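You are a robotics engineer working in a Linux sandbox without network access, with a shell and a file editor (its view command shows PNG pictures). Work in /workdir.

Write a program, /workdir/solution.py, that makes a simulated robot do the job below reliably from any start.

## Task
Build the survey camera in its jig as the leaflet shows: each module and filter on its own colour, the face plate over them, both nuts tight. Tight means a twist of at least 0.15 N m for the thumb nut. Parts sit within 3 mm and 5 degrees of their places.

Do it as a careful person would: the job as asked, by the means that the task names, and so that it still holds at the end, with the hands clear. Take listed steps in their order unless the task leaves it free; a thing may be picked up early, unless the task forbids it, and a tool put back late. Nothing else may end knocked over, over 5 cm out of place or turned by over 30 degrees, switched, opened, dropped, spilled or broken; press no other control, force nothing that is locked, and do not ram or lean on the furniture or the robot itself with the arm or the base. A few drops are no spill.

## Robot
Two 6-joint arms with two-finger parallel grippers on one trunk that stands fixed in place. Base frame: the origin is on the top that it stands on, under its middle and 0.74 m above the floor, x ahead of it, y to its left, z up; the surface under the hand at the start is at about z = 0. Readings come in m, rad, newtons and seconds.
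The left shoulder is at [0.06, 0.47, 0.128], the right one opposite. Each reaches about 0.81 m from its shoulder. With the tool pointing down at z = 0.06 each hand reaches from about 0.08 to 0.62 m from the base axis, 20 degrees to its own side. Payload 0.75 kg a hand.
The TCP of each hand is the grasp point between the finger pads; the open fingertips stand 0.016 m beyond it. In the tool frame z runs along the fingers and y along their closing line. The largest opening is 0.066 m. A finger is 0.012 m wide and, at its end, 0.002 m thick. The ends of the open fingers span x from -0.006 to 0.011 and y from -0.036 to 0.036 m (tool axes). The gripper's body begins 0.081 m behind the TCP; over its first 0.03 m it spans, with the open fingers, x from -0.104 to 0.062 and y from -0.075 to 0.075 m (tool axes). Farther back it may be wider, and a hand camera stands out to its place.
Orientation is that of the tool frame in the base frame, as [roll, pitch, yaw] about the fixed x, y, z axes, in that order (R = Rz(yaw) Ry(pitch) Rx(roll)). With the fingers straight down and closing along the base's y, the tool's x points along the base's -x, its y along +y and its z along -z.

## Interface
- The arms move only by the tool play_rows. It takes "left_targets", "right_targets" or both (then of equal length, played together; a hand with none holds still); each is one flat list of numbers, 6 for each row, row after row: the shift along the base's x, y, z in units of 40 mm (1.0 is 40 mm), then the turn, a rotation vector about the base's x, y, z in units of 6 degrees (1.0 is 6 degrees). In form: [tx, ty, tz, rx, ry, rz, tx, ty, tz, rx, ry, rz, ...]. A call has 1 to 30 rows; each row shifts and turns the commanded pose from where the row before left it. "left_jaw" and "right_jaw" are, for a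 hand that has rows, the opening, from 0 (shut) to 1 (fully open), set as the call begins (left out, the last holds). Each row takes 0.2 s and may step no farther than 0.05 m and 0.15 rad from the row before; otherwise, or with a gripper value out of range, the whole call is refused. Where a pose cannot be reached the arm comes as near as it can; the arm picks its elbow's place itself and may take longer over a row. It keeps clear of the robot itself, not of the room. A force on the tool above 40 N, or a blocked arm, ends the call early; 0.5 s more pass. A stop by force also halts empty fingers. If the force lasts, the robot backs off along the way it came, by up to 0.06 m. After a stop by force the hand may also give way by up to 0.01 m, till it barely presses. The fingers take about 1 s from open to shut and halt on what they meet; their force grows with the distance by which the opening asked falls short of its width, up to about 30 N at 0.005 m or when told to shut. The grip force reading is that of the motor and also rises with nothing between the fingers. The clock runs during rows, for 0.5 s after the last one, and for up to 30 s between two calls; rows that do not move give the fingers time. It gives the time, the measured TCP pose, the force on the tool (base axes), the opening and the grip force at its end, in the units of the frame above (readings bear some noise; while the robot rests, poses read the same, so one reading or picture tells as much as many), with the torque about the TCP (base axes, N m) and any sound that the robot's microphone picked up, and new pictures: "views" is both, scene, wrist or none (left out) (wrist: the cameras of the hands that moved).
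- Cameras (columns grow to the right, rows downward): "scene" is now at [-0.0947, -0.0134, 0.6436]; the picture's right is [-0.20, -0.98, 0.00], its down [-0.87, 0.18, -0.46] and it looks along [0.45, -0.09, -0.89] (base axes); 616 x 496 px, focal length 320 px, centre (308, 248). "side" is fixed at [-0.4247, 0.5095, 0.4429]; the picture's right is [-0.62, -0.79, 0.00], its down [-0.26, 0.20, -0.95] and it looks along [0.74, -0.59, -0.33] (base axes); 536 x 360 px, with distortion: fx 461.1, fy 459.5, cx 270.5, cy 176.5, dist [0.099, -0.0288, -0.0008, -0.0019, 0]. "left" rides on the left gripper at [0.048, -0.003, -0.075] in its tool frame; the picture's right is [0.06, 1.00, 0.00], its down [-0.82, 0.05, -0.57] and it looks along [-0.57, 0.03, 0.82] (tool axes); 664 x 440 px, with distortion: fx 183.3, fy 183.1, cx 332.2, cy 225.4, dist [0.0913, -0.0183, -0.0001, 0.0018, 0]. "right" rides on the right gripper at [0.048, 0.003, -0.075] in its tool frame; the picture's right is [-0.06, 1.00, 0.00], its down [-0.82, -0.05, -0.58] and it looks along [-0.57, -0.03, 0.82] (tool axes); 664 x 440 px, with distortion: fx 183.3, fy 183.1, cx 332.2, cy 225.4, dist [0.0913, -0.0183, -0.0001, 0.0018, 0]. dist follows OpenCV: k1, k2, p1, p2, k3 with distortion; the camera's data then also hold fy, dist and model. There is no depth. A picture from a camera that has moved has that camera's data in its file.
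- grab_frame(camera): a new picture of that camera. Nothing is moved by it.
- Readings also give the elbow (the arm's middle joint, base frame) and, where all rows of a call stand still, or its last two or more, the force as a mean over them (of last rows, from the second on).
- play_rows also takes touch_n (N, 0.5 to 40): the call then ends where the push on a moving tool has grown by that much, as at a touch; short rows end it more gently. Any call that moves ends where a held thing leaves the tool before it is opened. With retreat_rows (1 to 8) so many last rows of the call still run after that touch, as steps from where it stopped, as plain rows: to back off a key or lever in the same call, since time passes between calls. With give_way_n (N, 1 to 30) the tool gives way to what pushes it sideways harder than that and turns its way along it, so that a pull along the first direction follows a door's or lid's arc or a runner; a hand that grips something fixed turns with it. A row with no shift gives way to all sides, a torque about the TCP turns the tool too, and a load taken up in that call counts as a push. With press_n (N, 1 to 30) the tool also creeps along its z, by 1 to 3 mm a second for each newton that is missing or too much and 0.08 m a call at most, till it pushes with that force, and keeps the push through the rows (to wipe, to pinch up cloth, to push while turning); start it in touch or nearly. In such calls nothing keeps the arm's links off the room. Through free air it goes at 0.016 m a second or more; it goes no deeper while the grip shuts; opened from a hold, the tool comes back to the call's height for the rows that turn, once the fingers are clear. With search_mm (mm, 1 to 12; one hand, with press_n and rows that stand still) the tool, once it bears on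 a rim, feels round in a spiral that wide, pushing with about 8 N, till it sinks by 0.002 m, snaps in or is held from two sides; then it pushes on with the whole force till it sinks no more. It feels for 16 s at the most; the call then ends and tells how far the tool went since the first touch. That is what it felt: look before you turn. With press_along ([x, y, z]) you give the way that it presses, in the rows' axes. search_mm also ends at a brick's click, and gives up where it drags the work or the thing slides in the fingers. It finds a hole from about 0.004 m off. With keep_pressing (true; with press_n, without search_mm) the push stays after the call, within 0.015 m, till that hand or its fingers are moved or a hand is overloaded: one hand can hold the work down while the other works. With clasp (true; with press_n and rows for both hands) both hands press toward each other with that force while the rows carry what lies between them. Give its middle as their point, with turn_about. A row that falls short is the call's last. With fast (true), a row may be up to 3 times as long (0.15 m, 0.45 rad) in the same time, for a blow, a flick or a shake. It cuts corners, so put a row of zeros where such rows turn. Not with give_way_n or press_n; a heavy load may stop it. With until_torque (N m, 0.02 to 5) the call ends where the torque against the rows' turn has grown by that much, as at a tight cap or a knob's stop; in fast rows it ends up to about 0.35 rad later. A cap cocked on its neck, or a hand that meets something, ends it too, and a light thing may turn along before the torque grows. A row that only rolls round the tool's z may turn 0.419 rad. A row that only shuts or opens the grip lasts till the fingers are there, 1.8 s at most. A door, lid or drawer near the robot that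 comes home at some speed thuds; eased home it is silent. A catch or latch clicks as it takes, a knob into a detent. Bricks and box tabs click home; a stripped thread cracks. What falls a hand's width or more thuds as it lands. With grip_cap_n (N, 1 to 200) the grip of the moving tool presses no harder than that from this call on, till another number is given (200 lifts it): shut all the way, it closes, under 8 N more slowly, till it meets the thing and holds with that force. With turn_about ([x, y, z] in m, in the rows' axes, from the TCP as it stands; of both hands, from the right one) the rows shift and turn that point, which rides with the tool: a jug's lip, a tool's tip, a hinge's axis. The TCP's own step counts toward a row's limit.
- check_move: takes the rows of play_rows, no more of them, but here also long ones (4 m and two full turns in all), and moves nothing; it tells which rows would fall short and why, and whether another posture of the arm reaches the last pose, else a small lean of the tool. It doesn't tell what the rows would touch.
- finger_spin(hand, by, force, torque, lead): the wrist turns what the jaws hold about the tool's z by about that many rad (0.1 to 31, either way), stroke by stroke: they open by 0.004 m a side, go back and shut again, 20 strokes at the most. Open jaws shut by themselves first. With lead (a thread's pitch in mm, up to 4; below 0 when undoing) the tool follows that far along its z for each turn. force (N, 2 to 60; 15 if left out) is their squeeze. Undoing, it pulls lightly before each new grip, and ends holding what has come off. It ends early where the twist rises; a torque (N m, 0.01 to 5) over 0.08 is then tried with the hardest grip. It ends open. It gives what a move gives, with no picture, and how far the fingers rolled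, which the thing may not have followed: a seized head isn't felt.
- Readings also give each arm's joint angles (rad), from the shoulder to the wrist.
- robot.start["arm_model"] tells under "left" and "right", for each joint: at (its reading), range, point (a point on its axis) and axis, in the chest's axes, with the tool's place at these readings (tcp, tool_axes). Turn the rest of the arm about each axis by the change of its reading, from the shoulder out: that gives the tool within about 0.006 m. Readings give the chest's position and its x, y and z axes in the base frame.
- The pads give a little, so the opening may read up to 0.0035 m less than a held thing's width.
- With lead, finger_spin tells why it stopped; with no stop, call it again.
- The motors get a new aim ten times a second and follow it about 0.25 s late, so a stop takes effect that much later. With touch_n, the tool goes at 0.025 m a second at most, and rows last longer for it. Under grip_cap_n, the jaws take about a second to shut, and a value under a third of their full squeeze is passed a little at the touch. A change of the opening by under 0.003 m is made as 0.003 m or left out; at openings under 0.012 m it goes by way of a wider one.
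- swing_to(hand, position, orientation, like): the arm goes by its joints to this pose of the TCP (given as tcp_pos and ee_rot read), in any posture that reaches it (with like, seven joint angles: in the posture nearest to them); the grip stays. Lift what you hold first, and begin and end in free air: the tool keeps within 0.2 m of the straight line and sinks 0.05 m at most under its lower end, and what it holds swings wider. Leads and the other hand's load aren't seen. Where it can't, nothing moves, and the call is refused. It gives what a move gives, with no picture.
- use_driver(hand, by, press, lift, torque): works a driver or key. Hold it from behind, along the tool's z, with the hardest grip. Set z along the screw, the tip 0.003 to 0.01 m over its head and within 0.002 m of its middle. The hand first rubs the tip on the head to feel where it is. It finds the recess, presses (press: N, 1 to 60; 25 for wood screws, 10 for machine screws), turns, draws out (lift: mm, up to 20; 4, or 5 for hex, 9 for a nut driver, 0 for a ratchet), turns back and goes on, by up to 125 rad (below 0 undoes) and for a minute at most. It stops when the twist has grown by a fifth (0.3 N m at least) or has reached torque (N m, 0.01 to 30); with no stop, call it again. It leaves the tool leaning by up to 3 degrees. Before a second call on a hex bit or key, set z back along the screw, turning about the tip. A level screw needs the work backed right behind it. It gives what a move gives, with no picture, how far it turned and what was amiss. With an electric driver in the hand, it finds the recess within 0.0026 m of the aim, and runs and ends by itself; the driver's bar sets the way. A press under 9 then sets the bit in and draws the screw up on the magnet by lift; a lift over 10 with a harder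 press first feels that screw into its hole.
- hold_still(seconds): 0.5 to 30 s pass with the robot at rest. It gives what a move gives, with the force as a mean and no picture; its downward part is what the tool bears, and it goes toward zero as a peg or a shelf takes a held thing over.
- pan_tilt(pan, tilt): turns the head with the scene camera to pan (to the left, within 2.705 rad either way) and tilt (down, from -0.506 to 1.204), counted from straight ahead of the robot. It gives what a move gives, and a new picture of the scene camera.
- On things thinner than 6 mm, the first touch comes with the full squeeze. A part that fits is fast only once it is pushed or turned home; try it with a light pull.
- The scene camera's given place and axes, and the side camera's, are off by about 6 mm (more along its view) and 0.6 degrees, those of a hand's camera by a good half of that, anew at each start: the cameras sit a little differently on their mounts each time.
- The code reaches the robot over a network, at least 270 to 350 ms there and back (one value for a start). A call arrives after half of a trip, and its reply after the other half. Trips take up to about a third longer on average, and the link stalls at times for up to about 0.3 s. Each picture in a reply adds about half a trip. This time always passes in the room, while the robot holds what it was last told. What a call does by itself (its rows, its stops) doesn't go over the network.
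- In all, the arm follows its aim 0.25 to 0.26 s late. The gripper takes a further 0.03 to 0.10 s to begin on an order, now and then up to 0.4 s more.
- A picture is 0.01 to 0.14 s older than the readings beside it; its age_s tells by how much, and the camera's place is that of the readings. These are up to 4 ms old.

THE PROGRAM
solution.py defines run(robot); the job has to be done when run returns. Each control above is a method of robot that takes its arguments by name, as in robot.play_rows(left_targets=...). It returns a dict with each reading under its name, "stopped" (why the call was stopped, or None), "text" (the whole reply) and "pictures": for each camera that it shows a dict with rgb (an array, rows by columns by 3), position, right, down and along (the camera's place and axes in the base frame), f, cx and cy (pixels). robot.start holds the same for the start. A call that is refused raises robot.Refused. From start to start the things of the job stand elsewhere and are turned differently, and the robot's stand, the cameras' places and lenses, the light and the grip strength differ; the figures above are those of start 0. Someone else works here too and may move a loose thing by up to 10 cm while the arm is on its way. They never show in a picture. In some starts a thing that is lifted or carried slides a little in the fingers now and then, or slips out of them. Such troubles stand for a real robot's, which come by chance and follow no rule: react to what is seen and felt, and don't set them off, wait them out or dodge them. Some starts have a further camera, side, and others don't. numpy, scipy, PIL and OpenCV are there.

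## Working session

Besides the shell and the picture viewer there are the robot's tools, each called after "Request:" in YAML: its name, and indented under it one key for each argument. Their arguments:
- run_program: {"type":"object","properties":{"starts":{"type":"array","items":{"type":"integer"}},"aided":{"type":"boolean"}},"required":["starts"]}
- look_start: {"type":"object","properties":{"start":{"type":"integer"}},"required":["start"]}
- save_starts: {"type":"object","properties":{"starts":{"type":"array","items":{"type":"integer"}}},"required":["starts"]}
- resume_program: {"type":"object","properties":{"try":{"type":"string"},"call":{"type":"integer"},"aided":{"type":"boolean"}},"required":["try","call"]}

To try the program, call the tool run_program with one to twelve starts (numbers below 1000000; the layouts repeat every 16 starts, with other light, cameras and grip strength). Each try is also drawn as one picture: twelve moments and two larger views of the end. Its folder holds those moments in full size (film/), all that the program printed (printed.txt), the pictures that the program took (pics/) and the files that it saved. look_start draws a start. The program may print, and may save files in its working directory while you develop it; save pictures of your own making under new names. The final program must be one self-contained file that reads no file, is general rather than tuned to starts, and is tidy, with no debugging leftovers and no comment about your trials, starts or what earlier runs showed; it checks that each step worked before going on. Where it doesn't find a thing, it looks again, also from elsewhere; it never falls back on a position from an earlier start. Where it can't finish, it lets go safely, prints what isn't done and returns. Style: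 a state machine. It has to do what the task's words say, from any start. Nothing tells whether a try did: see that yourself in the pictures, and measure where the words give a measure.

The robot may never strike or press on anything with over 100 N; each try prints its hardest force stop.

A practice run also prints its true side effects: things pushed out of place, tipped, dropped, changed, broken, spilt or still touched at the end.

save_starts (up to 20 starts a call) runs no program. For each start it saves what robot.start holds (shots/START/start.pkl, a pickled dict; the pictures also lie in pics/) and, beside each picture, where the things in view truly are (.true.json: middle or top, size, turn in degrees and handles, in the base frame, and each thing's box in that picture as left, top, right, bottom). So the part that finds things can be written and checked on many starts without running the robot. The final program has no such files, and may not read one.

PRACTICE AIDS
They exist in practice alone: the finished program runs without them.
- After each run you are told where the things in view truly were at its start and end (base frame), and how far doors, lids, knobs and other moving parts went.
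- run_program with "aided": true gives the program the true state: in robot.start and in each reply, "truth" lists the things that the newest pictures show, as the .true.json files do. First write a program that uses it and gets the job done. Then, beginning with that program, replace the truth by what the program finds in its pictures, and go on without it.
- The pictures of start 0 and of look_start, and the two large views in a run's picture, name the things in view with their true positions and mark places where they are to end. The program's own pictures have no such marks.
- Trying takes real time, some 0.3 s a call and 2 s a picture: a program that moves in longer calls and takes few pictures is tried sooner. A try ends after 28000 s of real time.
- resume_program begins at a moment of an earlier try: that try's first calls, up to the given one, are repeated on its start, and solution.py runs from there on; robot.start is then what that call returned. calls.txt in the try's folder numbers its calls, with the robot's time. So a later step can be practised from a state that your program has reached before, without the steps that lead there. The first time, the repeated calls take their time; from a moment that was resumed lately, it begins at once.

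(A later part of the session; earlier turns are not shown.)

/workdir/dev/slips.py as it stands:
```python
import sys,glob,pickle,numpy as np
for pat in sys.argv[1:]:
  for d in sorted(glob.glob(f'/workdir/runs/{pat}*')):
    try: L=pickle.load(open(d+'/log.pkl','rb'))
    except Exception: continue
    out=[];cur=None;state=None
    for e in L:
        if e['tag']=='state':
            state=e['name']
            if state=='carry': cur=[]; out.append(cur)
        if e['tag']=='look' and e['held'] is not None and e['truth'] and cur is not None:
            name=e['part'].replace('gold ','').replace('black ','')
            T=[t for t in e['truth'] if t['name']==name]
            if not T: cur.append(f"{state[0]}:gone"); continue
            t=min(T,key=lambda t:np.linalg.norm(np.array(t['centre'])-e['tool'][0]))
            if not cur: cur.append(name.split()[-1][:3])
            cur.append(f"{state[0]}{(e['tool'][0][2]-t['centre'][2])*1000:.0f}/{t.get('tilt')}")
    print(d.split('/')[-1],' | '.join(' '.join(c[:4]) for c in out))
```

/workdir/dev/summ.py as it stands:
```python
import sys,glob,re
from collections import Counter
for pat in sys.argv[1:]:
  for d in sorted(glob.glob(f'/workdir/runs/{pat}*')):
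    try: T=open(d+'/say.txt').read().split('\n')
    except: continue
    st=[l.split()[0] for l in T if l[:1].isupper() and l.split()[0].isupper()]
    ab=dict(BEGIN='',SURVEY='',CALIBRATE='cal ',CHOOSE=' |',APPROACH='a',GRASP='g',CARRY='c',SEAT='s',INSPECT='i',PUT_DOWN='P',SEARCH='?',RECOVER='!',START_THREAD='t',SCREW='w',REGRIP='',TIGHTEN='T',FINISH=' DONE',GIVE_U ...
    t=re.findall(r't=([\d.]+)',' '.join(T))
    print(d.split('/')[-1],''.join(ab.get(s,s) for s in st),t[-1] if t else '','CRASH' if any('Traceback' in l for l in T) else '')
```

Request:
run_program:
  starts: [67,68,69,70,79,80,81,82]
  aided: true

```text
start 67: the program ran to its end; ended at 1010 s after 458 calls; force stops 0; side effects: none; picture: runs/032_start67/film.png
truly, at the start (base frame, m): blue camera module middle [0.321, 0.125, 0.02], turned 97.0 degrees; blue lens filter middle [0.177, -0.217, 0.009], turned -143.0 degrees; green camera module middle [0.148, 0.2, 0.02], turned 159.0 degrees; green lens filter middle [0.292, -0.401, 0.009], turned 71.0 degrees; red camera module middle [0.177, 0.303, 0.02], turned -96.0 degrees; red lens filter middle [0.056, -0.242, 0.009], turned -126.0 degrees; purple camera module middle [0.441, 0.027, 0.02], turned -62.0 degrees; purple lens filter middle [0.15, 0.052, 0.009], turned -58.0 degrees; face plate middle [0.417, -0.094, 0.013], turned -96.0 degrees; thumb nut middle [0.389, 0.296, 0.011], turned 85.0 degrees; thumb nut middle [0.121, 0.106, 0.011], turned 131.0 degrees; camera housing middle [0.288, -0.08, 0.032], turned -90.0 degrees; leaflet middle [0.66, -0.125, 0.133], turned -95.0 degrees; torch middle [0.663, 0.44, 0.022], turned -94.0 degrees
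truly, at the end (base frame, m): blue camera module middle [0.314, -0.055, 0.036], turned 89.0 degrees; blue lens filter middle [0.314, -0.055, 0.052], turned 158.0 degrees; green camera module middle [0.313, -0.105, 0.036], turned -90.0 degrees; green lens filter middle [0.313, -0.105, 0.052], turned -109.0 degrees; red camera module middle [0.263, -0.055, 0.036], turned 179.0 degrees; red lens filter middle [0.263, -0.055, 0.052], turned -6.0 degrees; purple camera module middle [0.262, -0.105, 0.036], turned -91.0 degrees; purple lens filter middle [0.262, -0.105, 0.052], turned 50.0 degrees; face plate middle [0.288, -0.08, 0.058], turned -91.0 degrees; thumb nut middle [0.288, -0.012, 0.06], turned -176.0 degrees; thumb nut middle [0.287, -0.148, 0.06], turned 23.0 degrees; torch middle [0.663, 0.44, 0.022], turned -94.0 degrees; tablet computer middle [0.663, -0.6, 0.004], turned -86.0 degrees
The survey camera is built and both nuts are tight.
visits to trouble states: {'put_down': 1}

start 68: the program ran to its end; ended at 949 s after 418 calls; force stops 0; side effects: none; picture: runs/032_start68/film.png
truly, at the start (base frame, m): blue camera module middle [0.136, 0.086, 0.02], turned -6.0 degrees; blue lens filter middle [0.402, -0.002, 0.009], turned 34.0 degrees; green camera module middle [0.237, 0.265, 0.02], turned -104.0 degrees; green lens filter middle [0.458, -0.156, 0.009], turned 167.0 degrees; red camera module middle [0.321, 0.255, 0.02], turned 106.0 degrees; red lens filter middle [0.441, 0.071, 0.009], turned -166.0 degrees; purple camera module middle [0.233, 0.421, 0.02], turned -101.0 degrees; purple lens filter middle [0.311, -0.143, 0.009], turned 89.0 degrees; face plate middle [0.253, -0.362, 0.013], turned 11.0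 degrees; thumb nut middle [0.285, 0.202, 0.011], turned 61.0 degrees; thumb nut middle [0.158, 0.188, 0.011], turned 167.0 degrees; tablet computer middle [0.663, -0.5, 0.004], turned -86.0 degrees; torch middle [0.663, 0.54, 0.022], turned -94.0 degrees
truly, at the end (base frame, m): blue camera module middle [0.312, 0.046, 0.036], turned 0.0 degrees; blue lens filter middle [0.312, 0.046, 0.052], turned 121.0 degrees; green camera module middle [0.312, -0.004, 0.036], turned -90.0 degrees; green lens filter middle [0.312, -0.004, 0.052], turned -17.0 degrees; red camera module middle [0.262, 0.046, 0.036], turned -1.0 degrees; red lens filter middle [0.262, 0.046, 0.052], turned 162.0 degrees; purple camera module middle [0.262, -0.004, 0.036], turned 180.0 degrees; purple lens filter middle [0.262, -0.003, 0.052], turned -153.0 degrees; face plate middle [0.287, 0.021, 0.058], turned 90.0 degrees; thumb nut middle [0.287, 0.089, 0.06], turned -164.0 degrees; thumb nut middle [0.287, -0.047, 0.06], turned 64.0 degrees; tablet computer middle [0.663, -0.5, 0.004], turned -86.0 degrees; torch middle [0.663, 0.54, 0.022], turned -94.0 degrees
The survey camera is built and both nuts are tight.
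visits to trouble states: {'search': 1, 'put_down': 1}

start 69: the program ran to its end; ended at 1046 s after 455 calls; force stops 0; side effects: none; picture: runs/032_start69/film.png
truly, at the start (base frame, m): blue camera module middle [0.363, 0.36, 0.02], turned 113.0 degrees; blue lens filter middle [0.413, 0.098, 0.009], turned 66.0 degrees; green camera module middle [0.16, 0.114, 0.02], turned 74.0 degrees; green lens filter middle [0.406, -0.001, 0.009], turned -77.0 degrees; red camera module middle [0.482, 0.187, 0.02], turned 77.0 degrees; red lens filter middle [0.483, -0.063, 0.009], turned 88.0 degrees; purple camera module middle [0.233, 0.367, 0.02], turned 84.0 degrees; purple lens filter middle [0.241, -0.143, 0.009], turned 166.0 degrees; face plate middle [0.198, -0.272, 0.013], turned 162.0 degrees; thumb nut middle [0.386, 0.204, 0.011], turned -79.0 degrees; thumb nut middle [0.274, 0.229, 0.011], turned 57.0 degrees; tablet computer middle [0.663, -0.5, 0.004], turned -86.0 degrees; camera housing middle [0.288, 0.02, 0.032], turned -90.0 degrees; torch middle [0.663, 0.54, 0.022], turned -94.0 degrees
truly, at the end (base frame, m): blue camera module middle [0.313, 0.045, 0.036], turned 90.0 degrees; blue lens filter middle [0.313, 0.045, 0.052], turned -172.0 degrees; green camera module middle [0.313, -0.005, 0.036], turned 180.0 degrees; green lens filter middle [0.313, -0.005, 0.052], turned -76.0 degrees; red camera module middle [0.264, 0.045, 0.036], turned 180.0 degrees; red lens filter middle [0.263, 0.046, 0.052], turned -152.0 degrees; purple camera module middle [0.263, -0.005, 0.036], turned 0.0 degrees; purple lens filter middle [0.263, -0.004, 0.052], turned -105.0 degrees; face plate middle [0.288, 0.02,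 0.058], turned 90.0 degrees; thumb nut middle [0.287, -0.048, 0.06], turned -28.0 degrees; thumb nut middle [0.289, 0.088, 0.06], turned -163.0 degrees; torch middle [0.663, 0.54, 0.022], turned -94.0 degrees; tablet computer middle [0.663, -0.5, 0.004], turned -86.0 degrees
The survey camera is built and both nuts are tight.
visits to trouble states: {'search': 1, 'put_down': 2}

start 70: the program ran to its end; ended at 1072 s after 487 calls; force stops 0; side effects: none; picture: runs/032_start70/film.png
truly, at the start (base frame, m): blue camera module middle [0.486, 0.225, 0.02], turned 162.0 degrees; blue lens filter middle [0.368, -0.097, 0.009], turned -158.0 degrees; green camera module middle [0.355, 0.137, 0.02], turned 52.0 degrees; green lens filter middle [0.305, -0.22, 0.009], turned -17.0 degrees; red camera module middle [0.38, 0.303, 0.02], turned -179.0 degrees; red lens filter middle [0.417, 0.053, 0.009], turned -30.0 degrees; purple camera module middle [0.145, 0.163, 0.02], turned -171.0 degrees; purple lens filter middle [0.255, -0.121, 0.009], turned -148.0 degrees; face plate middle [0.175, -0.318, 0.013], turned -37.0 degrees; thumb nut middle [0.278, 0.199, 0.011], turned 100.0 degrees; thumb nut middle [0.193, 0.371, 0.011], turned 164.0 degrees; camera housing middle [0.288, 0.02, 0.032], turned -90.0 degrees; leaflet middle [0.637, -0.119, 0.133], turned -99.0 degrees; torch middle [0.663, 0.54, 0.022], turned -94.0 degrees
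truly, at the end (base frame, m): blue camera module middle [0.314, 0.045, 0.036], turned -90.0 degrees; blue lens filter middle [0.314, 0.046, 0.052], turned 169.0 degrees; green camera module middle [0.312, -0.005, 0.036], turned 90.0 degrees; green lens filter middle [0.312, -0.004, 0.052], turned -76.0 degrees; red camera module middle [0.263, 0.046, 0.036], turned -91.0 degrees; red lens filter middle [0.263, 0.046, 0.052], turned -150.0 degrees; purple camera module middle [0.263, -0.004, 0.036], turned 89.0 degrees; purple lens filter middle [0.263, -0.004, 0.052], turned -179.0 degrees; face plate middle [0.288, 0.02, 0.058], turned -91.0 degrees; thumb nut middle [0.287, -0.048, 0.06], turned 179.0 degrees; thumb nut middle [0.289, 0.088, 0.06], turned -91.0 degrees; torch middle [0.663, 0.54, 0.022], turned -94.0 degrees; tablet computer middle [0.663, -0.5, 0.004], turned -86.0 degrees
The survey camera is built and both nuts are tight.
visits to trouble states: {'recover': 1, 'search': 1, 'put_down': 2}

start 79: the program ran to its end; ended at 900 s after 390 calls; force stops 0; side effects: none; picture: runs/032_start79/film.png
truly, at the start (base frame, m): blue camera module middle [0.47, 0.179, 0.02], turned 166.0 degrees; blue lens filter middle [0.082, -0.147, 0.009], turned 8.0 degrees; green camera module middle [0.417, 0.013, 0.02], turned -176.0 degrees; green lens filter middle [0.398, 0.101, 0.009], turned -167.0 degrees; red camera module middle [0.443, 0.378, 0.02], turned 86.0 degrees; red lens filter middle [0.297, 0.197, 0.009], turned -175.0 degrees; purple camera module middle [0.307, 0.288, 0.02], turned -161.0 degrees; purple lens filter middle [0.205, -0.011, 0.009], turned 86.0 degrees; face plate middle [0.296, -0.344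, 0.013], turned 176.0 degrees; thumb nut middle [0.24, 0.3, 0.011], turned -39.0 degrees; thumb nut middle [0.113, 0.065, 0.011], turned -5.0 degrees; camera housing middle [0.288, 0.02, 0.032], turned -90.0 degrees; leaflet middle [0.634, 0.097, 0.133], turned -99.0 degrees
truly, at the end (base frame, m): blue camera module middle [0.314, 0.045, 0.036], turned -91.0 degrees; blue lens filter middle [0.313, 0.045, 0.052], turned 37.0 degrees; green camera module middle [0.312, -0.006, 0.036], turned 179.0 degrees; green lens filter middle [0.312, -0.006, 0.052], turned -77.0 degrees; red camera module middle [0.264, 0.046, 0.036], turned 180.0 degrees; red lens filter middle [0.264, 0.046, 0.052], turned 94.0 degrees; purple camera module middle [0.263, -0.004, 0.036], turned 179.0 degrees; purple lens filter middle [0.263, -0.004, 0.052], turned -35.0 degrees; face plate middle [0.288, 0.02, 0.058], turned -91.0 degrees; thumb nut middle [0.289, 0.088, 0.06], turned 68.0 degrees; thumb nut middle [0.287, -0.048, 0.06], turned 74.0 degrees; torch middle [0.663, 0.54, 0.022], turned -94.0 degrees; tablet computer middle [0.663, -0.5, 0.004], turned -86.0 degrees
The survey camera is built and both nuts are tight.
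visits to trouble states: {}

start 80: the program ran to its end; ended at 1058 s after 471 calls; force stops 0; side effects: none; picture: runs/032_start80/film.png
truly, at the start (base frame, m): blue camera module middle [0.323, 0.182, 0.02], turned -180.0 degrees; blue lens filter middle [0.164, -0.367, 0.009], turned 87.0 degrees; green camera module middle [0.38, 0.078, 0.02], turned 115.0 degrees; green lens filter middle [0.39, -0.016, 0.009], turned 14.0 degrees; red camera module middle [0.4, 0.196, 0.02], turned -83.0 degrees; red lens filter middle [0.222, -0.235, 0.009], turned -7.0 degrees; purple camera module middle [0.301, 0.337, 0.02], turned 11.0 degrees; purple lens filter middle [0.394, -0.323, 0.009], turned 44.0 degrees; face plate middle [0.329, -0.47, 0.013], turned 75.0 degrees; thumb nut middle [0.134, 0.025, 0.011], turned -76.0 degrees; thumb nut middle [0.236, 0.261, 0.011], turned -54.0 degrees; camera housing middle [0.288, -0.08, 0.032], turned -90.0 degrees; leaflet middle [0.567, -0.019, 0.133], turned -88.0 degrees; torch middle [0.663, 0.44, 0.022], turned -94.0 degrees
truly, at the end (base frame, m): blue camera module middle [0.314, -0.055, 0.036], turned -90.0 degrees; blue lens filter middle [0.314, -0.055, 0.052], turned 56.0 degrees; green camera module middle [0.313, -0.106, 0.036], turned -1.0 degrees; green lens filter middle [0.313, -0.105, 0.052], turned -17.0 degrees; red camera module middle [0.263, -0.055, 0.036], turned -91.0 degrees; red lens filter middle [0.263, -0.054, 0.052], turned -38.0 degrees; purple camera module middle [0.262, -0.104, 0.036], turned 179.0 degrees; purple lens filter middle [0.263, -0.104, 0.052], turned -166.0 degrees; face plate middle [0.288, -0.079, 0.058], turned 89.0 degrees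; thumb nut middle [0.287, -0.148, 0.06], turned 28.0 degrees; thumb nut middle [0.289, -0.012, 0.06], turned 74.0 degrees; torch middle [0.663, 0.44, 0.022], turned -94.0 degrees; camera housing middle [0.288, -0.08, 0.032], turned -91.0 degrees; tablet computer middle [0.663, -0.6, 0.004], turned -86.0 degrees
  s = (x.conj() * x).real
The survey camera is built and both nuts are tight.
visits to trouble states: {'put_down': 1}

start 81: the program ran to its end; ended at 1102 s after 547 calls; force stops 0; side effects: none; picture: runs/032_start81/film.png
truly, at the start (base frame, m): blue camera module middle [0.282, 0.289, 0.02], turned -112.0 degrees; blue lens filter middle [0.182, -0.06, 0.009], turned -144.0 degrees; green camera module middle [0.436, 0.458, 0.02], turned 170.0 degrees; green lens filter middle [0.342, -0.006, 0.009], turned 97.0 degrees; red camera module middle [0.286, 0.539, 0.02], turned 32.0 degrees; red lens filter middle [0.387, 0.077, 0.009], turned 31.0 degrees; purple camera module middle [0.443, 0.302, 0.02], turned -71.0 degrees; purple lens filter middle [0.28, -0.009, 0.009], turned -164.0 degrees; face plate middle [0.186, -0.289, 0.013], turned -124.0 degrees; thumb nut middle [0.33, 0.357, 0.011], turned -5.0 degrees; thumb nut middle [0.075, 0.11, 0.011], turned 58.0 degrees; tablet computer middle [0.663, -0.4, 0.004], turned -86.0 degrees; camera housing middle [0.288, 0.12, 0.032], turned -90.0 degrees; power bank middle [0.663, -0.72, 0.008], turned -94.0 degrees
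truly, at the end (base frame, m): blue camera module middle [0.314, 0.145, 0.036], turned 0.0 degrees; blue lens filter middle [0.314, 0.145, 0.052], turned 36.0 degrees; green camera module middle [0.312, 0.095, 0.036], turned 90.0 degrees; green lens filter middle [0.312, 0.095, 0.052], turned 155.0 degrees; red camera module middle [0.264, 0.145, 0.036], turned 0.0 degrees; red lens filter middle [0.264, 0.145, 0.052], turned 30.0 degrees; purple camera module middle [0.263, 0.096, 0.036], turned 89.0 degrees; purple lens filter middle [0.263, 0.096, 0.052], turned 135.0 degrees; face plate middle [0.288, 0.121, 0.058], turned 89.0 degrees; thumb nut middle [0.288, 0.188, 0.06], turned -41.0 degrees; thumb nut middle [0.287, 0.052, 0.06], turned 72.0 degrees; camera housing middle [0.288, 0.12, 0.032], turned -90.0 degrees; tablet computer middle [0.663, -0.4, 0.004], turned -86.0 degrees; torch middle [0.663, 0.64, 0.022], turned -94.0 degrees
The survey camera is built and both nuts are tight.
visits to trouble states: {}

start 82: the program ran to its end; ended at 1044 s after 474 calls; force stops 0; side effects: none; picture: runs/032_start82/film.png
truly, at the start (base frame, m): blue camera module middle [0.389, -0.177, 0.02], turned -180.0 degrees; blue lens filter middle [0.087, -0.054, 0.009], turned -117.0 degrees; green camera module middle [0.443, -0.028, 0.02], turned 53.0 degrees; green lens filter middle [0.375, -0.083, 0.009], turned 19.0 degrees; red camera module middle [0.146, 0.199, 0.02], turned 179.0 degrees; red lens filter middle [0.296, 0.109, 0.009], turned 138.0 degrees; purple camera module middle [0.102, 0.296, 0.02], turned 86.0 degrees; purple lens filter middle [0.286, -0.323, 0.009], turned -177.0 degrees; face plate middle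 [0.359, -0.431, 0.013], turned 175.0 degrees; thumb nut middle [0.455, 0.182, 0.011], turned 117.0 degrees; thumb nut middle [0.391, 0.194, 0.011], turned 36.0 degrees; camera housing middle [0.288, -0.08, 0.032], turned -90.0 degrees; leaflet middle [0.653, -0.136, 0.133], turned -90.0 degrees
truly, at the end (base frame, m): blue camera module middle [0.314, -0.055, 0.036], turned 179.0 degrees; blue lens filter middle [0.314, -0.055, 0.052], turned -57.0 degrees; green camera module middle [0.313, -0.105, 0.036], turned -1.0 degrees; green lens filter middle [0.313, -0.105, 0.052], turned -12.0 degrees; red camera module middle [0.263, -0.054, 0.036], turned -1.0 degrees; red lens filter middle [0.264, -0.054, 0.052], turned -12.0 degrees; purple camera module middle [0.263, -0.104, 0.036], turned -91.0 degrees; purple lens filter middle [0.263, -0.104, 0.052], turned 154.0 degrees; face plate middle [0.289, -0.08, 0.058], turned -91.0 degrees; thumb nut middle [0.287, -0.148, 0.06], turned -137.0 degrees; thumb nut middle [0.289, -0.012, 0.06], turned 137.0 degrees; torch middle [0.663, 0.44, 0.022], turned -94.0 degrees; camera housing middle [0.288, -0.08, 0.032], turned -91.0 degrees; tablet computer middle [0.663, -0.6, 0.004], turned -86.0 degrees
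The survey camera is built and both nuts are tight.
visits to trouble states: {'put_down': 1, 'search': 1}
```

```bash
cd /workdir && python dev/summ.py 032 && python dev/nuts.py 032 && python dev/slips.py 032; grep -n "RECOVER" -B8 -A6 runs/032_start70/say.txt
```

```text
032_start67 cal  |agcssi |agcsi |agcsssi |agcsi |agcsi |agcsi |agcsi |agcsi |agcsi |agcPagctwwwwwwwTwT |agctwwwwwwwT | DONE 1004.2 
032_start68 cal  |agcsi |agcsi |agcsi |aga?agcsi |agcsi |agcsi |agcsi |agcsi |agcsi |agcPagctwwwwwwwT |agctwwwwwwwT | DONE 943.6 
032_start69 cal  |agcsi |agcsi |agcsi |agcsi |agcsi |agcsi |agcsi |agcsi |agcsi |aga?agcPagctPagcttwwwwwwwT |agctwwwwwwwT | DONE 1040.6 
032_start70 cal  |agcsi |agcsi |agcsi |ag!?agcsi |agcsi |agcsi |agcsi |agcsi |agcsi |agcPagctwwwwwwwTTT |agcPagctwwwwwwwT | DONE 1066.8 
032_start79 cal  |agcsi |agcsi |agcsi |agcsi |agcsi |agcsi |agcsi |agcsi |agcsi |agctwwwwwwwT |agctwwwwwwwT | DONE 894.7 
032_start80 cal  |agcPagcssi |agcsi |agcsi |agcsi |agagcsi |agcsi |agcsi |agcsi |agcsi |agctwwwwwwwT |agctwwwwwwwTT | DONE 1052.3 
032_start81 cal  |agcssi |agcsi |agcsi |agcsi |agcsi |agcsi |agcsi |agcsi |agcsi |agctwwwwwwwTTTT |agctwwwwwwwTTT | DONE 1096.0 
032_start82 cal  |agcsi |agcssi |agcsi |agcsi |agcsi |agcsi |agcsi |agcssi |agcsi |agcPaga?agctwwwwwwwT |agctwwwwwwwT | DONE 1038.6 
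032_start67 past [-111, 24] turned 38.4 pulls [0.31] | past [-114, 27] turned 38.2 pulls [0.3]
032_start68 past [-112, 24] turned 38.4 pulls [0.3] | past [-111, 28] turned 38.2 pulls [0.29]
032_start69 past [-112, 27] turned 38.4 pulls [0.29] | past [-114, 26] turned 38.2 pulls [0.3]
032_start70 past [-113, 26, 30, 32] turned 39.0 pulls [0.26, 0.28, 0.29] | past [-114, 26] turned 38.4 pulls [0.3]
032_start79 past [-113, 26] turned 38.3 pulls [0.3] | past [-111, 29] turned 38.3 pulls [0.31]
032_start80 past [-112, 25] turned 38.4 pulls [0.29] | past [-110, 27, 30] turned 38.7 pulls [0.26, 0.3]
032_start81 past [-113, 21, 27, 28, 30] turned 39.7 pulls [0.17, 0.27, 0.23, 0.3] | past [-112, 18, 19, 20] turned 39.1 pulls [0.28, 0.18, 0.19]
032_start82 past [-115, 22] turned 38.2 pulls [0.3] | past [-114, 25] turned 38.5 pulls [0.29]
032_start67 mod c6/0 s6/1 s5/0 | mod c10/0 s14/0 s13/0 | mod c6/0 s6/0 s6/0 | mod c7/0 s7/0 s6/1 | fil c13/0 s13/1 s13/1 | fil c11/1 s11/1 s11/1 | fil c12/1 s11/1 s10/1 | fil c13/0 s12/1 s13/0 | pla c9/0 s9/1 s10/0 | nut c8/0 p9/2 | nut c8/0 s7/1 s7/0 | nut c9/0 s9/1 s9/0
032_start68 mod c5/0 s3/0 s3/1 | mod c6/0 s4/1 s4/1 | mod c5/0 s5/0 s5/0 | mod c10/0 s9/0 s9/0 | fil c11/1 s12/0 s11/0 | fil c13/1 s13/1 s13/1 | fil c12/1 s11/0 s11/1 | fil c12/0 s12/0 s12/1 | pla c11/0 s9/0 s9/0 | nut c8/0 p8/0 | nut c7/1 s8/0 s8/0 | nut c9/0 s9/0 s8/0
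032_start69 mod c6/0 s4/0 s4/0 | mod c6/0 s5/1 s5/0 | mod c6/0 s5/1 s6/0 | mod c5/0 s5/0 s5/0 | fil c11/0 s11/1 s11/1 | fil c12/0 s12/1 s13/1 | fil c13/1 s15/1 s15/1 | fil c12/0 s12/1 s12/0 | pla c8/1 s9/1 s9/0 | nut c10/0 p9/0 | nut c8/0 s8/1 s9/1 | nut c8/0 s9/1 s8/1 | nut c9/1 s8/0 s8/0
032_start70 mod c6/0 s6/1 s5/1 | mod c5/0 s4/0 s5/0 | mod c5/1 s4/0 s4/0 | mod c5/0 s5/0 s4/1 | fil c12/0 s12/1 s12/0 | fil c14/0 s15/1 s15/1 | fil c12/0 s15/1 s15/0 | fil c13/0 s13/1 s12/0 | pla c9/1 s15/2 s15/0 | nut c9/1 p8/1 | nut c10/0 s10/0 s10/0 | nut c8/1 p8/0 | nut c8/0 s8/0 s8/1
032_start79 mod c5/0 s5/0 s5/1 | mod c8/0 s8/0 s7/1 | mod c4/0 s7/0 s7/0 | mod c6/0 s7/0 s7/0 | fil c12/1 s11/1 s11/1 | fil c11/0 s10/1 s11/0 | fil c11/0 s12/1 s11/1 | fil c12/0 s12/1 s12/1 | pla c8/0 s9/1 s8/0 | nut c7/0 s7/0 s7/0 | nut c10/0 s9/1 s9/0
032_start80 mod c21/3 p21/1 | mod c8/0 s8/1 s8/1 | mod c5/1 s6/0 s6/0 | mod c7/0 s11/0 s11/0 | mod c6/0 s5/1 s5/1 | fil c16/0 s15/1 s15/1 | fil c13/1 s13/1 s13/0 | fil c11/0 s12/0 s12/1 | fil c12/1 s13/1 s12/1 | pla c9/0 s9/0 s10/0 | nut c9/0 s8/1 s9/1 | nut c8/1 s8/1 s7/1
032_start81 mod c5/0 s5/0 s5/0 | mod c5/0 s5/0 s5/0 | mod c4/0 s7/1 s6/0 | mod c7/0 s6/1 s6/0 | fil c10/1 s11/1 s10/1 | fil c10/0 s10/0 s10/1 | fil c10/0 s10/0 s10/1 | fil c11/0 s12/0 s11/0 | pla c9/0 s9/1 s9/0 | nut c8/1 s8/1 s7/1 | nut c10/1 s10/1 s10/1
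032_start82 mod c7/0 s6/1 s6/1 | mod c6/0 s5/1 s5/0 | mod c4/0 s5/0 s5/0 | mod c4/0 s4/0 s4/0 | fil c12/0 s12/1 s12/1 | fil c13/0 s13/1 s13/0 | fil c13/0 s12/0 s12/1 | fil c13/0 s12/1 s12/0 | pla c9/1 s9/0 s9/0 | nut c9/1 p9/0 | nut c8/0 s8/0 s7/0 | nut c8/0 s8/0 s8/1
146-     slide nut:gol 0.23 [ 6. -4.  0.  0.]
147-     fit sight_loose nut:gol 0.21 8 d [-0.1 -0.2 -0.2  2.3  1.4 -0. ] at [285.2 192.7  -0.2] lean 0.2
148-GRASP green camera module left c101 t=243.0 cpu=16 
149-   look#34 c104 t=250.2 w=46.9 tool [351.3 132.2  67.7] truth [([355, 137, 20], 52.0, 0)]
150-     slide module:gre 0.74 [0. 0. 0. 0.]
151-     fit sight_loose module:gre 0.80 136 d [-0.1 -0.3  0.1  3.9 -5.3 -6.1] at [353.5 134.    0.7] lean 0.4
152-   grip t=256.2 w=29.0 g=22.6 tz=0.03 q5=-1.318 lag5=1  
153-   follow t=258.4 w=0.0 g=16.5 tz=0.04 q5=-1.318 lag5=1 stopped in row 5 (left hand): the held thing left the tool; the commanded pose is now the measured one 
154:RECOVER green camera module left c108 t=258.4 cpu=17 stopped in row 5 (left hand): the held thing left the tool; the commanded pose is now the measured one
155-SEARCH green camera module left c110 t=261.6 cpu=17 
156-APPROACH green camera module left c112 t=267.3 cpu=17 
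157-   look#35 c114 t=275.1 w=47.1 tool [358.9 132.3 104.4] truth [([357, 140, 20], 58.0, 0)]
158-     slide module:gre 0.73 [   0.    -2.     0.  -523.6]
159-     fit sight_loose module:gre 0.97 154 d [ -0.5   1.    0.3   1.1  -6.8 -23. ] at [355.8 136.8   0.3] lean 0.4
160-     slide filter:red 0.63 [0. 0. 0. 0.]
```

View /workdir/runs/032_start81/film.png

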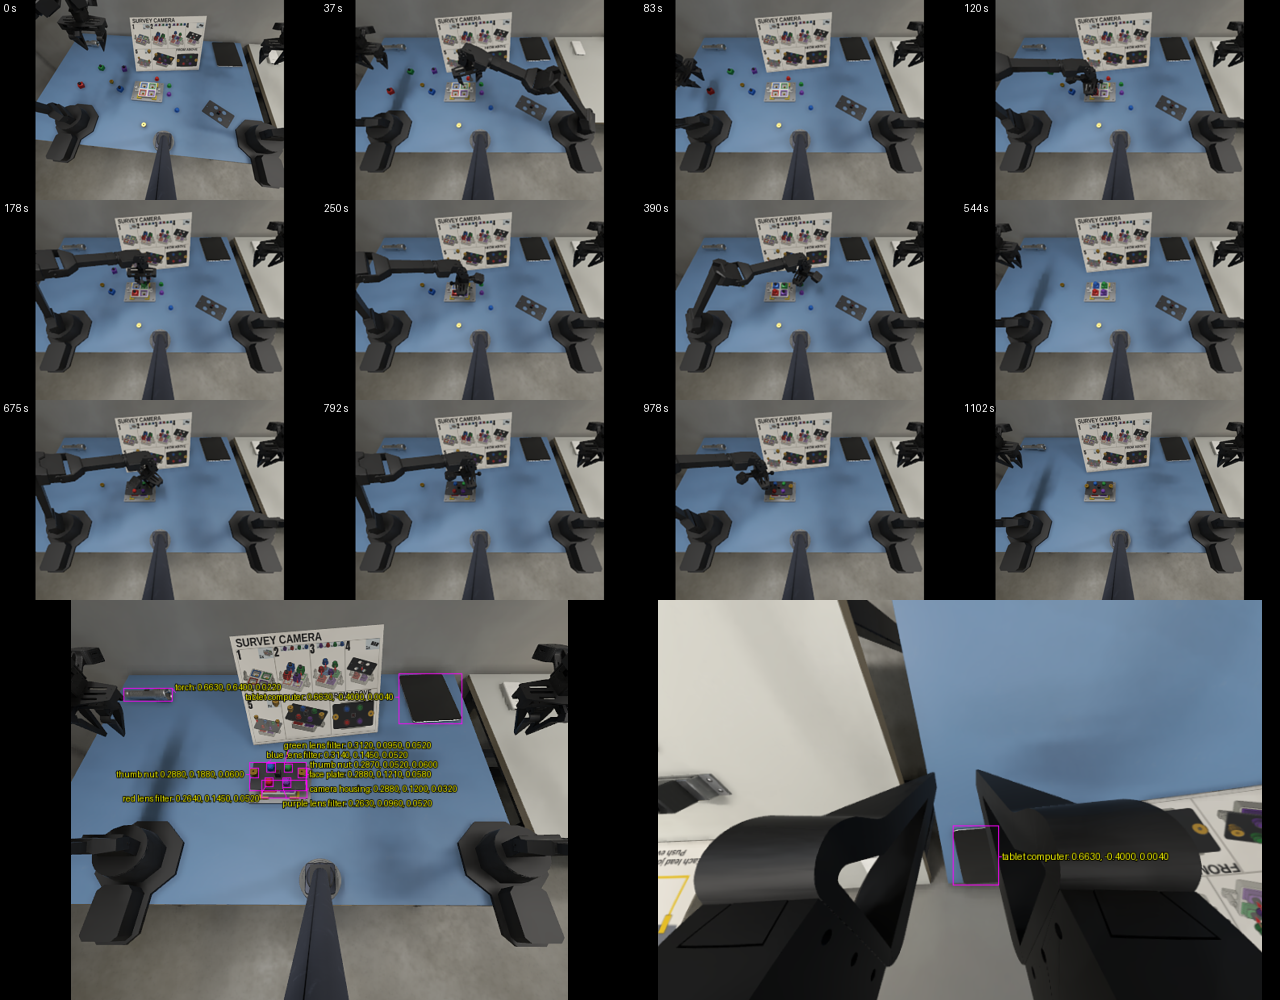

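```bash
cd /workdir && awk '/^SEAT red camera|^SEAT blue camera|^SEAT green camera|^SEAT purple camera|^INSPECT .* camera/{p=1} /^APPROACH|^CHOOSE/{p=0} p' runs/032_start67/say.txt | grep -v "fit sight_work" | cut -c1-190 | head -90
```

```text
SEAT red camera module left c39 t=109.0 cpu=8 
   look#13 c41 t=112.0 w=28.8 tool [260.6 -44.9  58.7] truth [([262, -56, 53], 180.0, 1)]
     fit sight_held module:red 0.85 120 d [  0.3  -0.2   0.   -6.1 -13.8   4.7] at [268.1 -44.9  34.1] lean 0.4
   look#14 c45 t=118.9 w=28.8 tool [262.  -45.2  58.4] truth [([263, -56, 53], 180.0, 0)]
     fit sight_held module:red 0.80 115 d [-0.2  0.  -0.  -0.2  6.7 -2.3] at [269.2 -45.4  33.8] lean 0.4
     offset [ 1.2  0.4 17.1] lean 0.4 held [ 2.   0.3 25.6]
   look#15 c47 t=122.2 w=28.8 tool [261.  -44.2  56.9] truth [([262, -55, 51], -180.0, 1)]
     fit sight_held module:red 0.83 112 d [ 0.2 -0.1  0.1 -1.3 -4.3  1.6] at [268.5 -44.4  32.4] lean 0.4
     offset [ 0.1 -0.6 15.8] lean 0.3 held [ 2.2  0.4 25.6]
   look#16 c49 t=126.1 w=28.8 tool [261.6 -44.2  51.3] truth [([263, -55, 45], -180.0, 0)]
     fit sight_held module:red 0.76 103 d [  0.4   0.1   0.2   1.7 -14.2   2.7] at [269.3 -44.5  26.8] lean 1.1
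     offset [ 0.4  0.5 10. ] lean 1.0 held [ 2.6  0.3 25.5]
   look#17 c51 t=129.9 w=28.8 tool [261.6 -44.3  50.5] truth [([263, -55, 45], 180.0, 1)]
     fit sight_held module:red 0.72 89 d [ 0.1  0.2  0.1  5.1 -2.9 -3.3] at [269.2 -44.5  26. ] lean 0.6
     slide module:red 0.74 [ 0.  0. -0.  0.]
     fit sight_held module:red 0.75 92 d [ 0.2  0.3  0.1  8.6 -6.5 -4.2] at [269.3 -44.4  26.1] lean 0.7
     fit sight_held module:red 0.75 92 d [ 0.2  0.3  0.1  8.6 -6.5 -4.2] at [269.3 -44.4  26.1] lean 0.7
     offset [0.1 0.4 9.3] lean 0.5 held [ 2.8  0.2 25.4]
SEAT red camera module left c51 t=129.9 cpu=10 
   look#18 c53 t=133.4 w=28.8 tool [261.1 -44.5  65.3] truth [([262, -55, 59], -180.0, 1)]
     fit sight_held module:red 0.82 120 d [-0.3 -0.1 -0.1 -2.8 10.3  0.7] at [268.1 -44.6  40.7] lean 0.5
   look#19 c57 t=140.4 w=28.8 tool [261.2 -45.   59.3] truth [([262, -56, 53], -180.0, 1)]
     fit sight_held module:red 0.80 114 d [ -0.1  -0.4  -0.2 -10.4   3.6   0.8] at [268.4 -45.6  34.6] lean 1.0
     offset [ 1.1 -0.2 17.7] lean 0.9 held [ 2.2  0.6 25.7]
   look#20 c59 t=144.6 w=28.8 tool [261.7 -44.7  47.8] truth [([263, -56, 42], -180.0, 1)]
     fit sight_held module:red 0.79 85 d [ 0.4  0.4  0.4 12.4 -9.6 -1.9] at [269.5 -44.7  23.6] lean 0.9
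     offset [0.5 0.7 6.9] lean 0.8 held [ 2.7  0.2 25.3]
   grip t=146.5 w=37.7 g=0.0 tz=-0.02 q5=-1.759 lag5=-3  
INSPECT red camera module left c61 t=148.7 cpu=12 
   look#21 c62 t=149.7 w=37.7 tool [260.5 -44.2 108.1] truth [([262, -55, 36], -180.0, 0)]
     fit inspect module:red 0.79 66 d [-0.2  0.4  0.6 -2.3 -5.4  1.3] at [268.4 -44.1  17.6] lean 0.4
SEAT green camera module left c73 t=176.2 cpu=13 
   look#25 c75 t=179.3 w=28.8 tool [317.8 -94.8  65. ] truth [([312, -106, 51], -90.0, 0)]
     fit sight_held module:gre 0.35 48 d [ -0.2  -0.6  -2.4 -24.7   7.3  -6.1] at [317.5 -96.2  34.2] lean 1.5
     slide module:gre 0.70 [-0.   0.3 -4.5  0. ]
     fit sight_held module:gre 0.85 103 d [ 0.   0.1 -4.3 -4.3 -0.8 -0.6] at [317.8 -95.4  32.3] lean 0.2
     fit sight_held module:gre 0.84 103 d [ 0.  -0.1  0.2 -4.4 -0.9 -0.6] at [317.8 -95.4  32.3] lean 0.2
   look#26 c79 t=186.6 w=28.8 tool [318.3 -94.   64.5] truth [([313, -105, 51], -90.0, 0)]
     fit sight_held module:gre 0.85 100 d [-0.   0.   0.  -0.9  0.5  0.7] at [318.4 -94.6  31.8] lean 0.1
     offset [-0.1 -0.3 15.1] lean 0.1 held [12.3  0.  30.3]
   look#27 c81 t=190.9 w=28.8 tool [318.7 -94.2  52.2] truth [([313, -106, 39], -90.0, 1)]
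     fit sight_held module:gre 0.77 76 d [ 0.1 -0.3 -0.1 -5.  -2.2  1.7] at [319.  -95.2  19.5] lean 0.8
     offset [-0.6 -0.3  2.9] lean 0.8 held [12.1  0.1 30.5]
   grip t=192.8 w=37.7 g=0.0 tz=0.06 q5=-0.478 lag5=4  
INSPECT green camera module left c83 t=195.2 cpu=15 
   look#28 c84 t=196.3 w=37.7 tool [318.3 -93.4 105.7] truth [([314, -106, 36], -90.0, 0)]
     fit inspect module:gre 0.76 61 d [ 0.5  0.3  0.8 10.2 -0.6  2.9] at [318.9 -94.2  17.4] lean 0.6
SEAT blue camera module left c97 t=223.1 cpu=16 
   look#32 c99 t=226.1 w=28.8 tool [318.7 -45.   65.7] truth [([313, -55, 60], 90.0, 0)]
     fit sight_held module:blu 0.89 125 d [-0.  -0.1 -0.2 -1.8  2.3 -4. ] at [318.7 -44.8  40.6] lean 0.2
   look#33 c103 t=233.3 w=28.8 tool [318.5 -46.1  58.1] truth [([313, -56, 52], 90.0, 0)]
     fit sight_held module:blu 0.88 122 d [ 0.   0.4  0.3  6.3 -0.7  1.3] at [318.6 -45.5  33.2] lean 0.2
     offset [-0.3 -1.  16.5] lean 0.2 held [ 5.7  0.1 24.2]
   look#34 c105 t=237.2 w=28.8 tool [319.8 -46.3  53.7] truth [([314, -57, 48], 90.0, 0)]
     fit sight_held module:blu 0.82 121 d [-0.1 -0.   0.1 -3.   1.8 -0.9] at [319.9 -45.9  28.9] lean 0.5
     offset [ 0.6 -1.2 12.2] lean 0.6 held [ 5.7  0.  24.2]
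   look#35 c107 t=241.0 w=28.8 tool [320.1 -46.1  53.5] truth [([314, -57, 47], 90.0, 1)]
     fit sight_held module:blu 0.81 121 d [ 0.1  0.   0.   0.5 -3.3  0. ] at [320.4 -45.7  28.7] lean 0.7
     offset [ 1.2 -0.9 12.1] lean 0.7 held [ 5.7  0.1 24.2]
SEAT blue camera module left c107 t=241.0 cpu=18 
   look#36 c109 t=244.4 w=28.8 tool [319.5 -46.5  65.1] truth [([314, -57, 59], 90.0, 0)]
     fit sight_held module:blu 0.85 121 d [-0.1 -0.3 -0.2 -4.8  2.8  1.8] at [319.5 -46.2  40.1] lean 0.2
   look#37 c113 t=251.5 w=28.8 tool [319.1 -46.6  54.6] truth [([313, -57, 48], 90.0, 0)]
     fit sight_held module:blu 0.80 111 d [ 0.   0.5  0.2  9.5 -2.   1.4] at [319.2 -45.8  29.8] lean 0.5
     offset [ 0.1 -0.8 13.2] lean 0.4 held [ 5.8  0.1 24.1]
   look#38 c115 t=255.2 w=28.8 tool [319.9 -46.1  53.1] truth [([314, -57, 47], 90.0, 1)]
     fit sight_held module:blu 0.81 121 d [ 0.1 -0.2 -0.1 -3.7 -2.6 -0.6] at [320.2 -45.7  28.3] lean 0.6
     offset [ 1.  -1.  11.8] lean 0.7 held [ 5.7  0.2 24.2]
   look#39 c117 t=259.0 w=28.8 tool [320.  -46.1  53.1] truth [([314, -56, 47], 90.0, 0)]
     fit sight_held module:blu 0.80 120 d [-0.  -0.1 -0.  -2.8  0.5 -1.7] at [320.3 -45.9  28.3] lean 0.7
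     offset [ 0.9 -0.9 11.7] lean 0.8 held [ 5.5  0.1 24.3]
SEAT blue camera module left c117 t=259.0 cpu=19 
   look#40 c119 t=262.6 w=28.8 tool [318.2 -44.7  65.7] truth [([312, -55, 60], 90.0, 0)]
     fit sight_held module:blu 0.90 128 d [-0.  -0.2 -0.2 -2.4  1.8 -0.8] at [318.3 -44.4  40.6] lean 0.2
   look#41 c121 t=265.9 w=28.8 tool [318.7 -45.1  57.8] truth [([313, -55, 52], 90.0, 0)]
     fit sight_held module:blu 0.91 128 d [-0.1  0.4  0.2  7.1  1.7  0.5] at [318.8 -44.4  32.9] lean 0.5
     offset [-0.6  0.7 16.2] lean 0.4 held [ 5.7  0.  24.2]
   look#42 c123 t=269.9 w=28.8 tool [319.6 -45.7  48.4] truth [([314, -56, 43], 90.0, 0)]
     fit sight_held module:blu 0.79 105 d [ 0.1  0.1  0.1 -0.5 -2.3 -1.6] at [319.8 -45.1  23.6] lean 0.0
     offset [ 0.5 -0.4  7. ] lean 0.1 held [ 5.8  0.1 24.1]
   grip t=271.9 w=37.7 g=0.1 tz=0.01 q5=-0.448 lag5=1  
INSPECT blue camera module left c125 t=274.3 cpu=21 
   look#43 c126 t=275.3 w=37.7 tool [320.  -46.5 107.9] truth [([314, -56, 36], 90.0, 0)]
     fit inspect module:blu 0.78 59 d [ 0.6  0.5  1.  19.4 -3.3  3.7] at [319.9 -44.4  17.8] lean 1.1
SEAT purple camera module left c137 t=299.5 cpu=22 
   look#47 c139 t=302.7 w=28.8 tool [270.  -93.6  66.6] truth [([265, -106, 60], -90.0, 0)]
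     fit sight_held module:pur 0.75 108 d [ 0.  -0.1  0.1 -6.2  0.7 -1. ] at [270.2 -95.1  41.4] lean 0.7
   look#48 c142 t=308.0 w=28.8 tool [268.6 -93.5  57.4] truth [([263, -106, 51], -90.0, 1)]
     fit sight_held module:pur 0.77 108 d [ 0.1  0.3  0.2  3.4 -4.3  4. ] at [268.9 -94.3  32.3] lean 0.4
     offset [ 0.1  0.4 15.7] lean 0.4 held [ 9.2  0.2 23.3]
```

```bash
cd /workdir && awk '/^START_THREAD/{p=1} /^APPROACH|^CHOOSE|^REGRIP/{p=0} p' runs/032_start69/say.txt | cut -c1-190 | head -70
```

```text
START_THREAD gold thumb nut right c268 t=617.8 cpu=44 
   roll t=621.3 w=22.1 g=30.9 tz=0.02 q5=-2.839 lag5=-11  
   look#83 c271 t=624.2 w=22.1 tool [282.5 -37.5  89.4] truth [([288, -48, 81], -2.0, 1), ([274, 229, 11], 57.0, 0)]
     fit sight_held nut:gol 0.97 38 d [-1.  -0.8 -1.4 -0.6 -1.7 -0. ] at [281.1 -38.7  69. ] lean 0.3
     fit sight_work plate:bla 0.87 238 d [ 0.  -0.3  0.1 -6.3  3.4 -1.7] at [282.7  30.7  46. ] lean 0.3
   look#84 c275 t=631.7 w=22.1 tool [285.1 -36.1  80.6] truth [([290, -47, 72], -2.0, 1), ([274, 229, 11], 57.0, 0)]
     fit sight_held nut:gol 0.97 32 d [-0.6 -0.6 -1.1  0.2 -1.4  0. ] at [283.  -37.9  59.1] lean 0.3
     fit sight_work plate:bla 0.88 214 d [ 0.   0.1 -0.1  1.6  0.3  0.2] at [282.8  30.9  45.9] lean 0.3
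PUT_DOWN gold thumb nut right c275 t=631.7 cpu=45 
   look#85 c279 t=643.0 w=22.1 tool [ 286.4 -108.5   40.5] truth [([292, -117, 32], -107.0, 0), ([274, 229, 11], 57.0, 0)]
     fit sight_held nut:gol 0.97 33 d [ 0.   0.1 -0.   0.8  1.  -0. ] at [ 285.2 -106.    18.9] lean 0.2
   grip t=649.1 w=41.3 g=0.0 tz=-0.01 q5=-1.099 lag5=3  
START_THREAD gold thumb nut right c295 t=678.6 cpu=46 
   roll t=682.1 w=22.1 g=29.3 tz=-0.01 q5=-2.840 lag5=-10  
   look#89 c298 t=685.1 w=22.1 tool [283.3 -38.4  89.7] truth [([289, -48, 81], -2.0, 1), ([274, 229, 11], 57.0, 0)]
     fit sight_held nut:gol 1.00 31 d [-0.7 -0.9 -1.5 -0.4 -1.5 -0. ] at [282.7 -39.   68.4] lean 0.5
     fit sight_work plate:bla 0.86 237 d [ 0.1  0.2 -0.5  1.1 -0.9 -0.3] at [282.8  31.1  45.4] lean 0.3
   look#90 c302 t=692.4 w=22.1 tool [283.1 -36.8  79.2] truth [([289, -47, 71], -2.0, 1), ([274, 229, 11], 57.0, 0)]
     fit sight_held nut:gol 1.00 33 d [-0.5 -0.4 -0.9 -0.3 -1.4 -0. ] at [281.9 -37.9  57.1] lean 0.4
     fit sight_work plate:bla 0.88 208 d [-0.3 -0.3  0.4 -1.   1.5 -0. ] at [282.6  30.9  45.8] lean 0.4
     offset [-0.8  0.4  2.1] lean 0.2 held [-1.5 -0.1 22.2]
   look#91 c304 t=696.5 w=22.1 tool [282.4 -37.5  73.3] truth [([289, -47, 65], -2.0, 0), ([274, 229, 11], 57.0, 0)]
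     fit sight_held nut:gol 1.00 31 d [ 0.2  0.   0.2  0.9 -2.2  0. ] at [281.2 -38.8  51.4] lean 0.9
     fit sight_work plate:bla 0.87 203 d [ 0.  -0.2 -0.3 -1.2 -0.8  3.9] at [282.6  30.7  45.5] lean 0.3
     offset [-1.8  1.1 -3.4] lean 0.8 held [-1.4 -0.  22. ]
START_THREAD gold thumb nut right c305 t=698.9 cpu=47 
   roll t=700.0 w=22.1 g=30.0 tz=-0.02 q5=-2.850 lag5=0  
   look#92 c308 t=703.0 w=22.1 tool [283.1 -35.5  93.4] truth [([289, -45, 85], -1.0, 1), ([274, 229, 11], 57.0, 0)]
     fit sight_held nut:gol 1.00 33 d [-0.4 -0.3 -0.8 -0.4 -0.9 -0. ] at [281.7 -36.7  70.7] lean 0.7
     fit sight_work plate:bla 0.87 228 d [-1.7 -1.9  0.3 -0.  -2.  -4.2] at [280.9  28.8  45.8] lean 0.2
   look#93 c310 t=706.4 w=22.1 tool [282.4 -37.4  81. ] truth [([288, -47, 72], -1.0, 0), ([274, 229, 11], 57.0, 0)]
     fit sight_held nut:gol 1.00 33 d [ 0.1  0.1  0.2  0.2 -1.4  0. ] at [281.2 -38.7  58.4] lean 0.8
     fit sight_work plate:bla 0.87 214 d [-0.   0.4 -0.2  1.6 -0.2 -0.7] at [280.9  29.2  45.6] lean 0.2
     offset [ 0.3 -0.5  3.7] lean 0.4 held [-1.7 -0.  22.6]
   look#94 c312 t=710.5 w=22.1 tool [282.4 -38.   73.7] truth [([288, -48, 65], -1.0, 0), ([274, 229, 11], 57.0, 0)]
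     fit sight_held nut:gol 0.94 29 d [ 0.5  0.4  1.   0.4 -1.7  0. ] at [281.5 -39.2  52.1] lean 1.2
     fit sight_work plate:bla 0.86 197 d [ 1.1  0.5  0.2 -1.7  2.5 12.2] at [282.   29.6  45.8] lean 0.3
     offset [-1.1  1.  -3. ] lean 1.0 held [-1.1  0.  21.6]
   roll t=715.5 w=22.1 g=30.3 tz=0.05 q5=-1.255 lag5=13  
START_THREAD gold thumb nut left c389 t=889.6 cpu=54 
   roll t=890.9 w=22.8 g=30.4 tz=-0.02 q5=2.837 lag5=13  
   look#106 c392 t=893.9 w=22.8 tool [282.9  97.6  88.4] truth [([288, -48, 60], -28.0, 0), ([289, 87, 80], -137.0, 0)]
     fit sight_held nut:gol 0.80 32 d [ 0.2 -0.3  0.2 -1.7  0.3 -0. ] at [283.4  96.3  69.7] lean 0.3
     fit sight_work plate:bla 0.87 159 d [ 0.5 -0.  -0.3 -0.7 -6.2  2.2] at [282.8  30.   45.5] lean 0.1
   look#107 c396 t=901.2 w=22.8 tool [281.9  99.8  78.2] truth [([288, -48, 60], -28.0, 0), ([288, 89, 70], -137.0, 0)]
     fit sight_held nut:gol 0.80 32 d [-0.1 -0.1  0.1  0.4  0.7 -0. ] at [282.4  98.4  59.6] lean 0.3
     fit sight_work plate:bla 0.88 134 d [ 0.1  0.1 -0.2  0.9  2.2  0.6] at [282.9  30.1  45.3] lean 0.2
     offset [ 0.3 -0.2  4.7] lean 0.1 held [ 1.4 -0.1 18.6]
   look#108 c398 t=905.4 w=22.8 tool [282.   99.5  73.4] truth [([288, -47, 60], -28.0, 0), ([288, 89, 65], -137.0, 0)]
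     fit sight_held nut:gol 0.88 35 d [ 0.   0.  -0.5 -0.  -0.1 -0. ] at [282.4  98.3  54.3] lean 0.2
     fit sight_work plate:bla 0.85 128 d [-0.6  0.  -0.1 -1.7 -0.7  3.7] at [282.3  30.2  45.2] lean 0.1
     offset [-0.5 -0.3 -0.3] lean 0.5 held [ 1.4 -0.1 19.1]
   roll t=911.6 w=22.8 g=30.0 tz=0.07 q5=1.252 lag5=-5  
```

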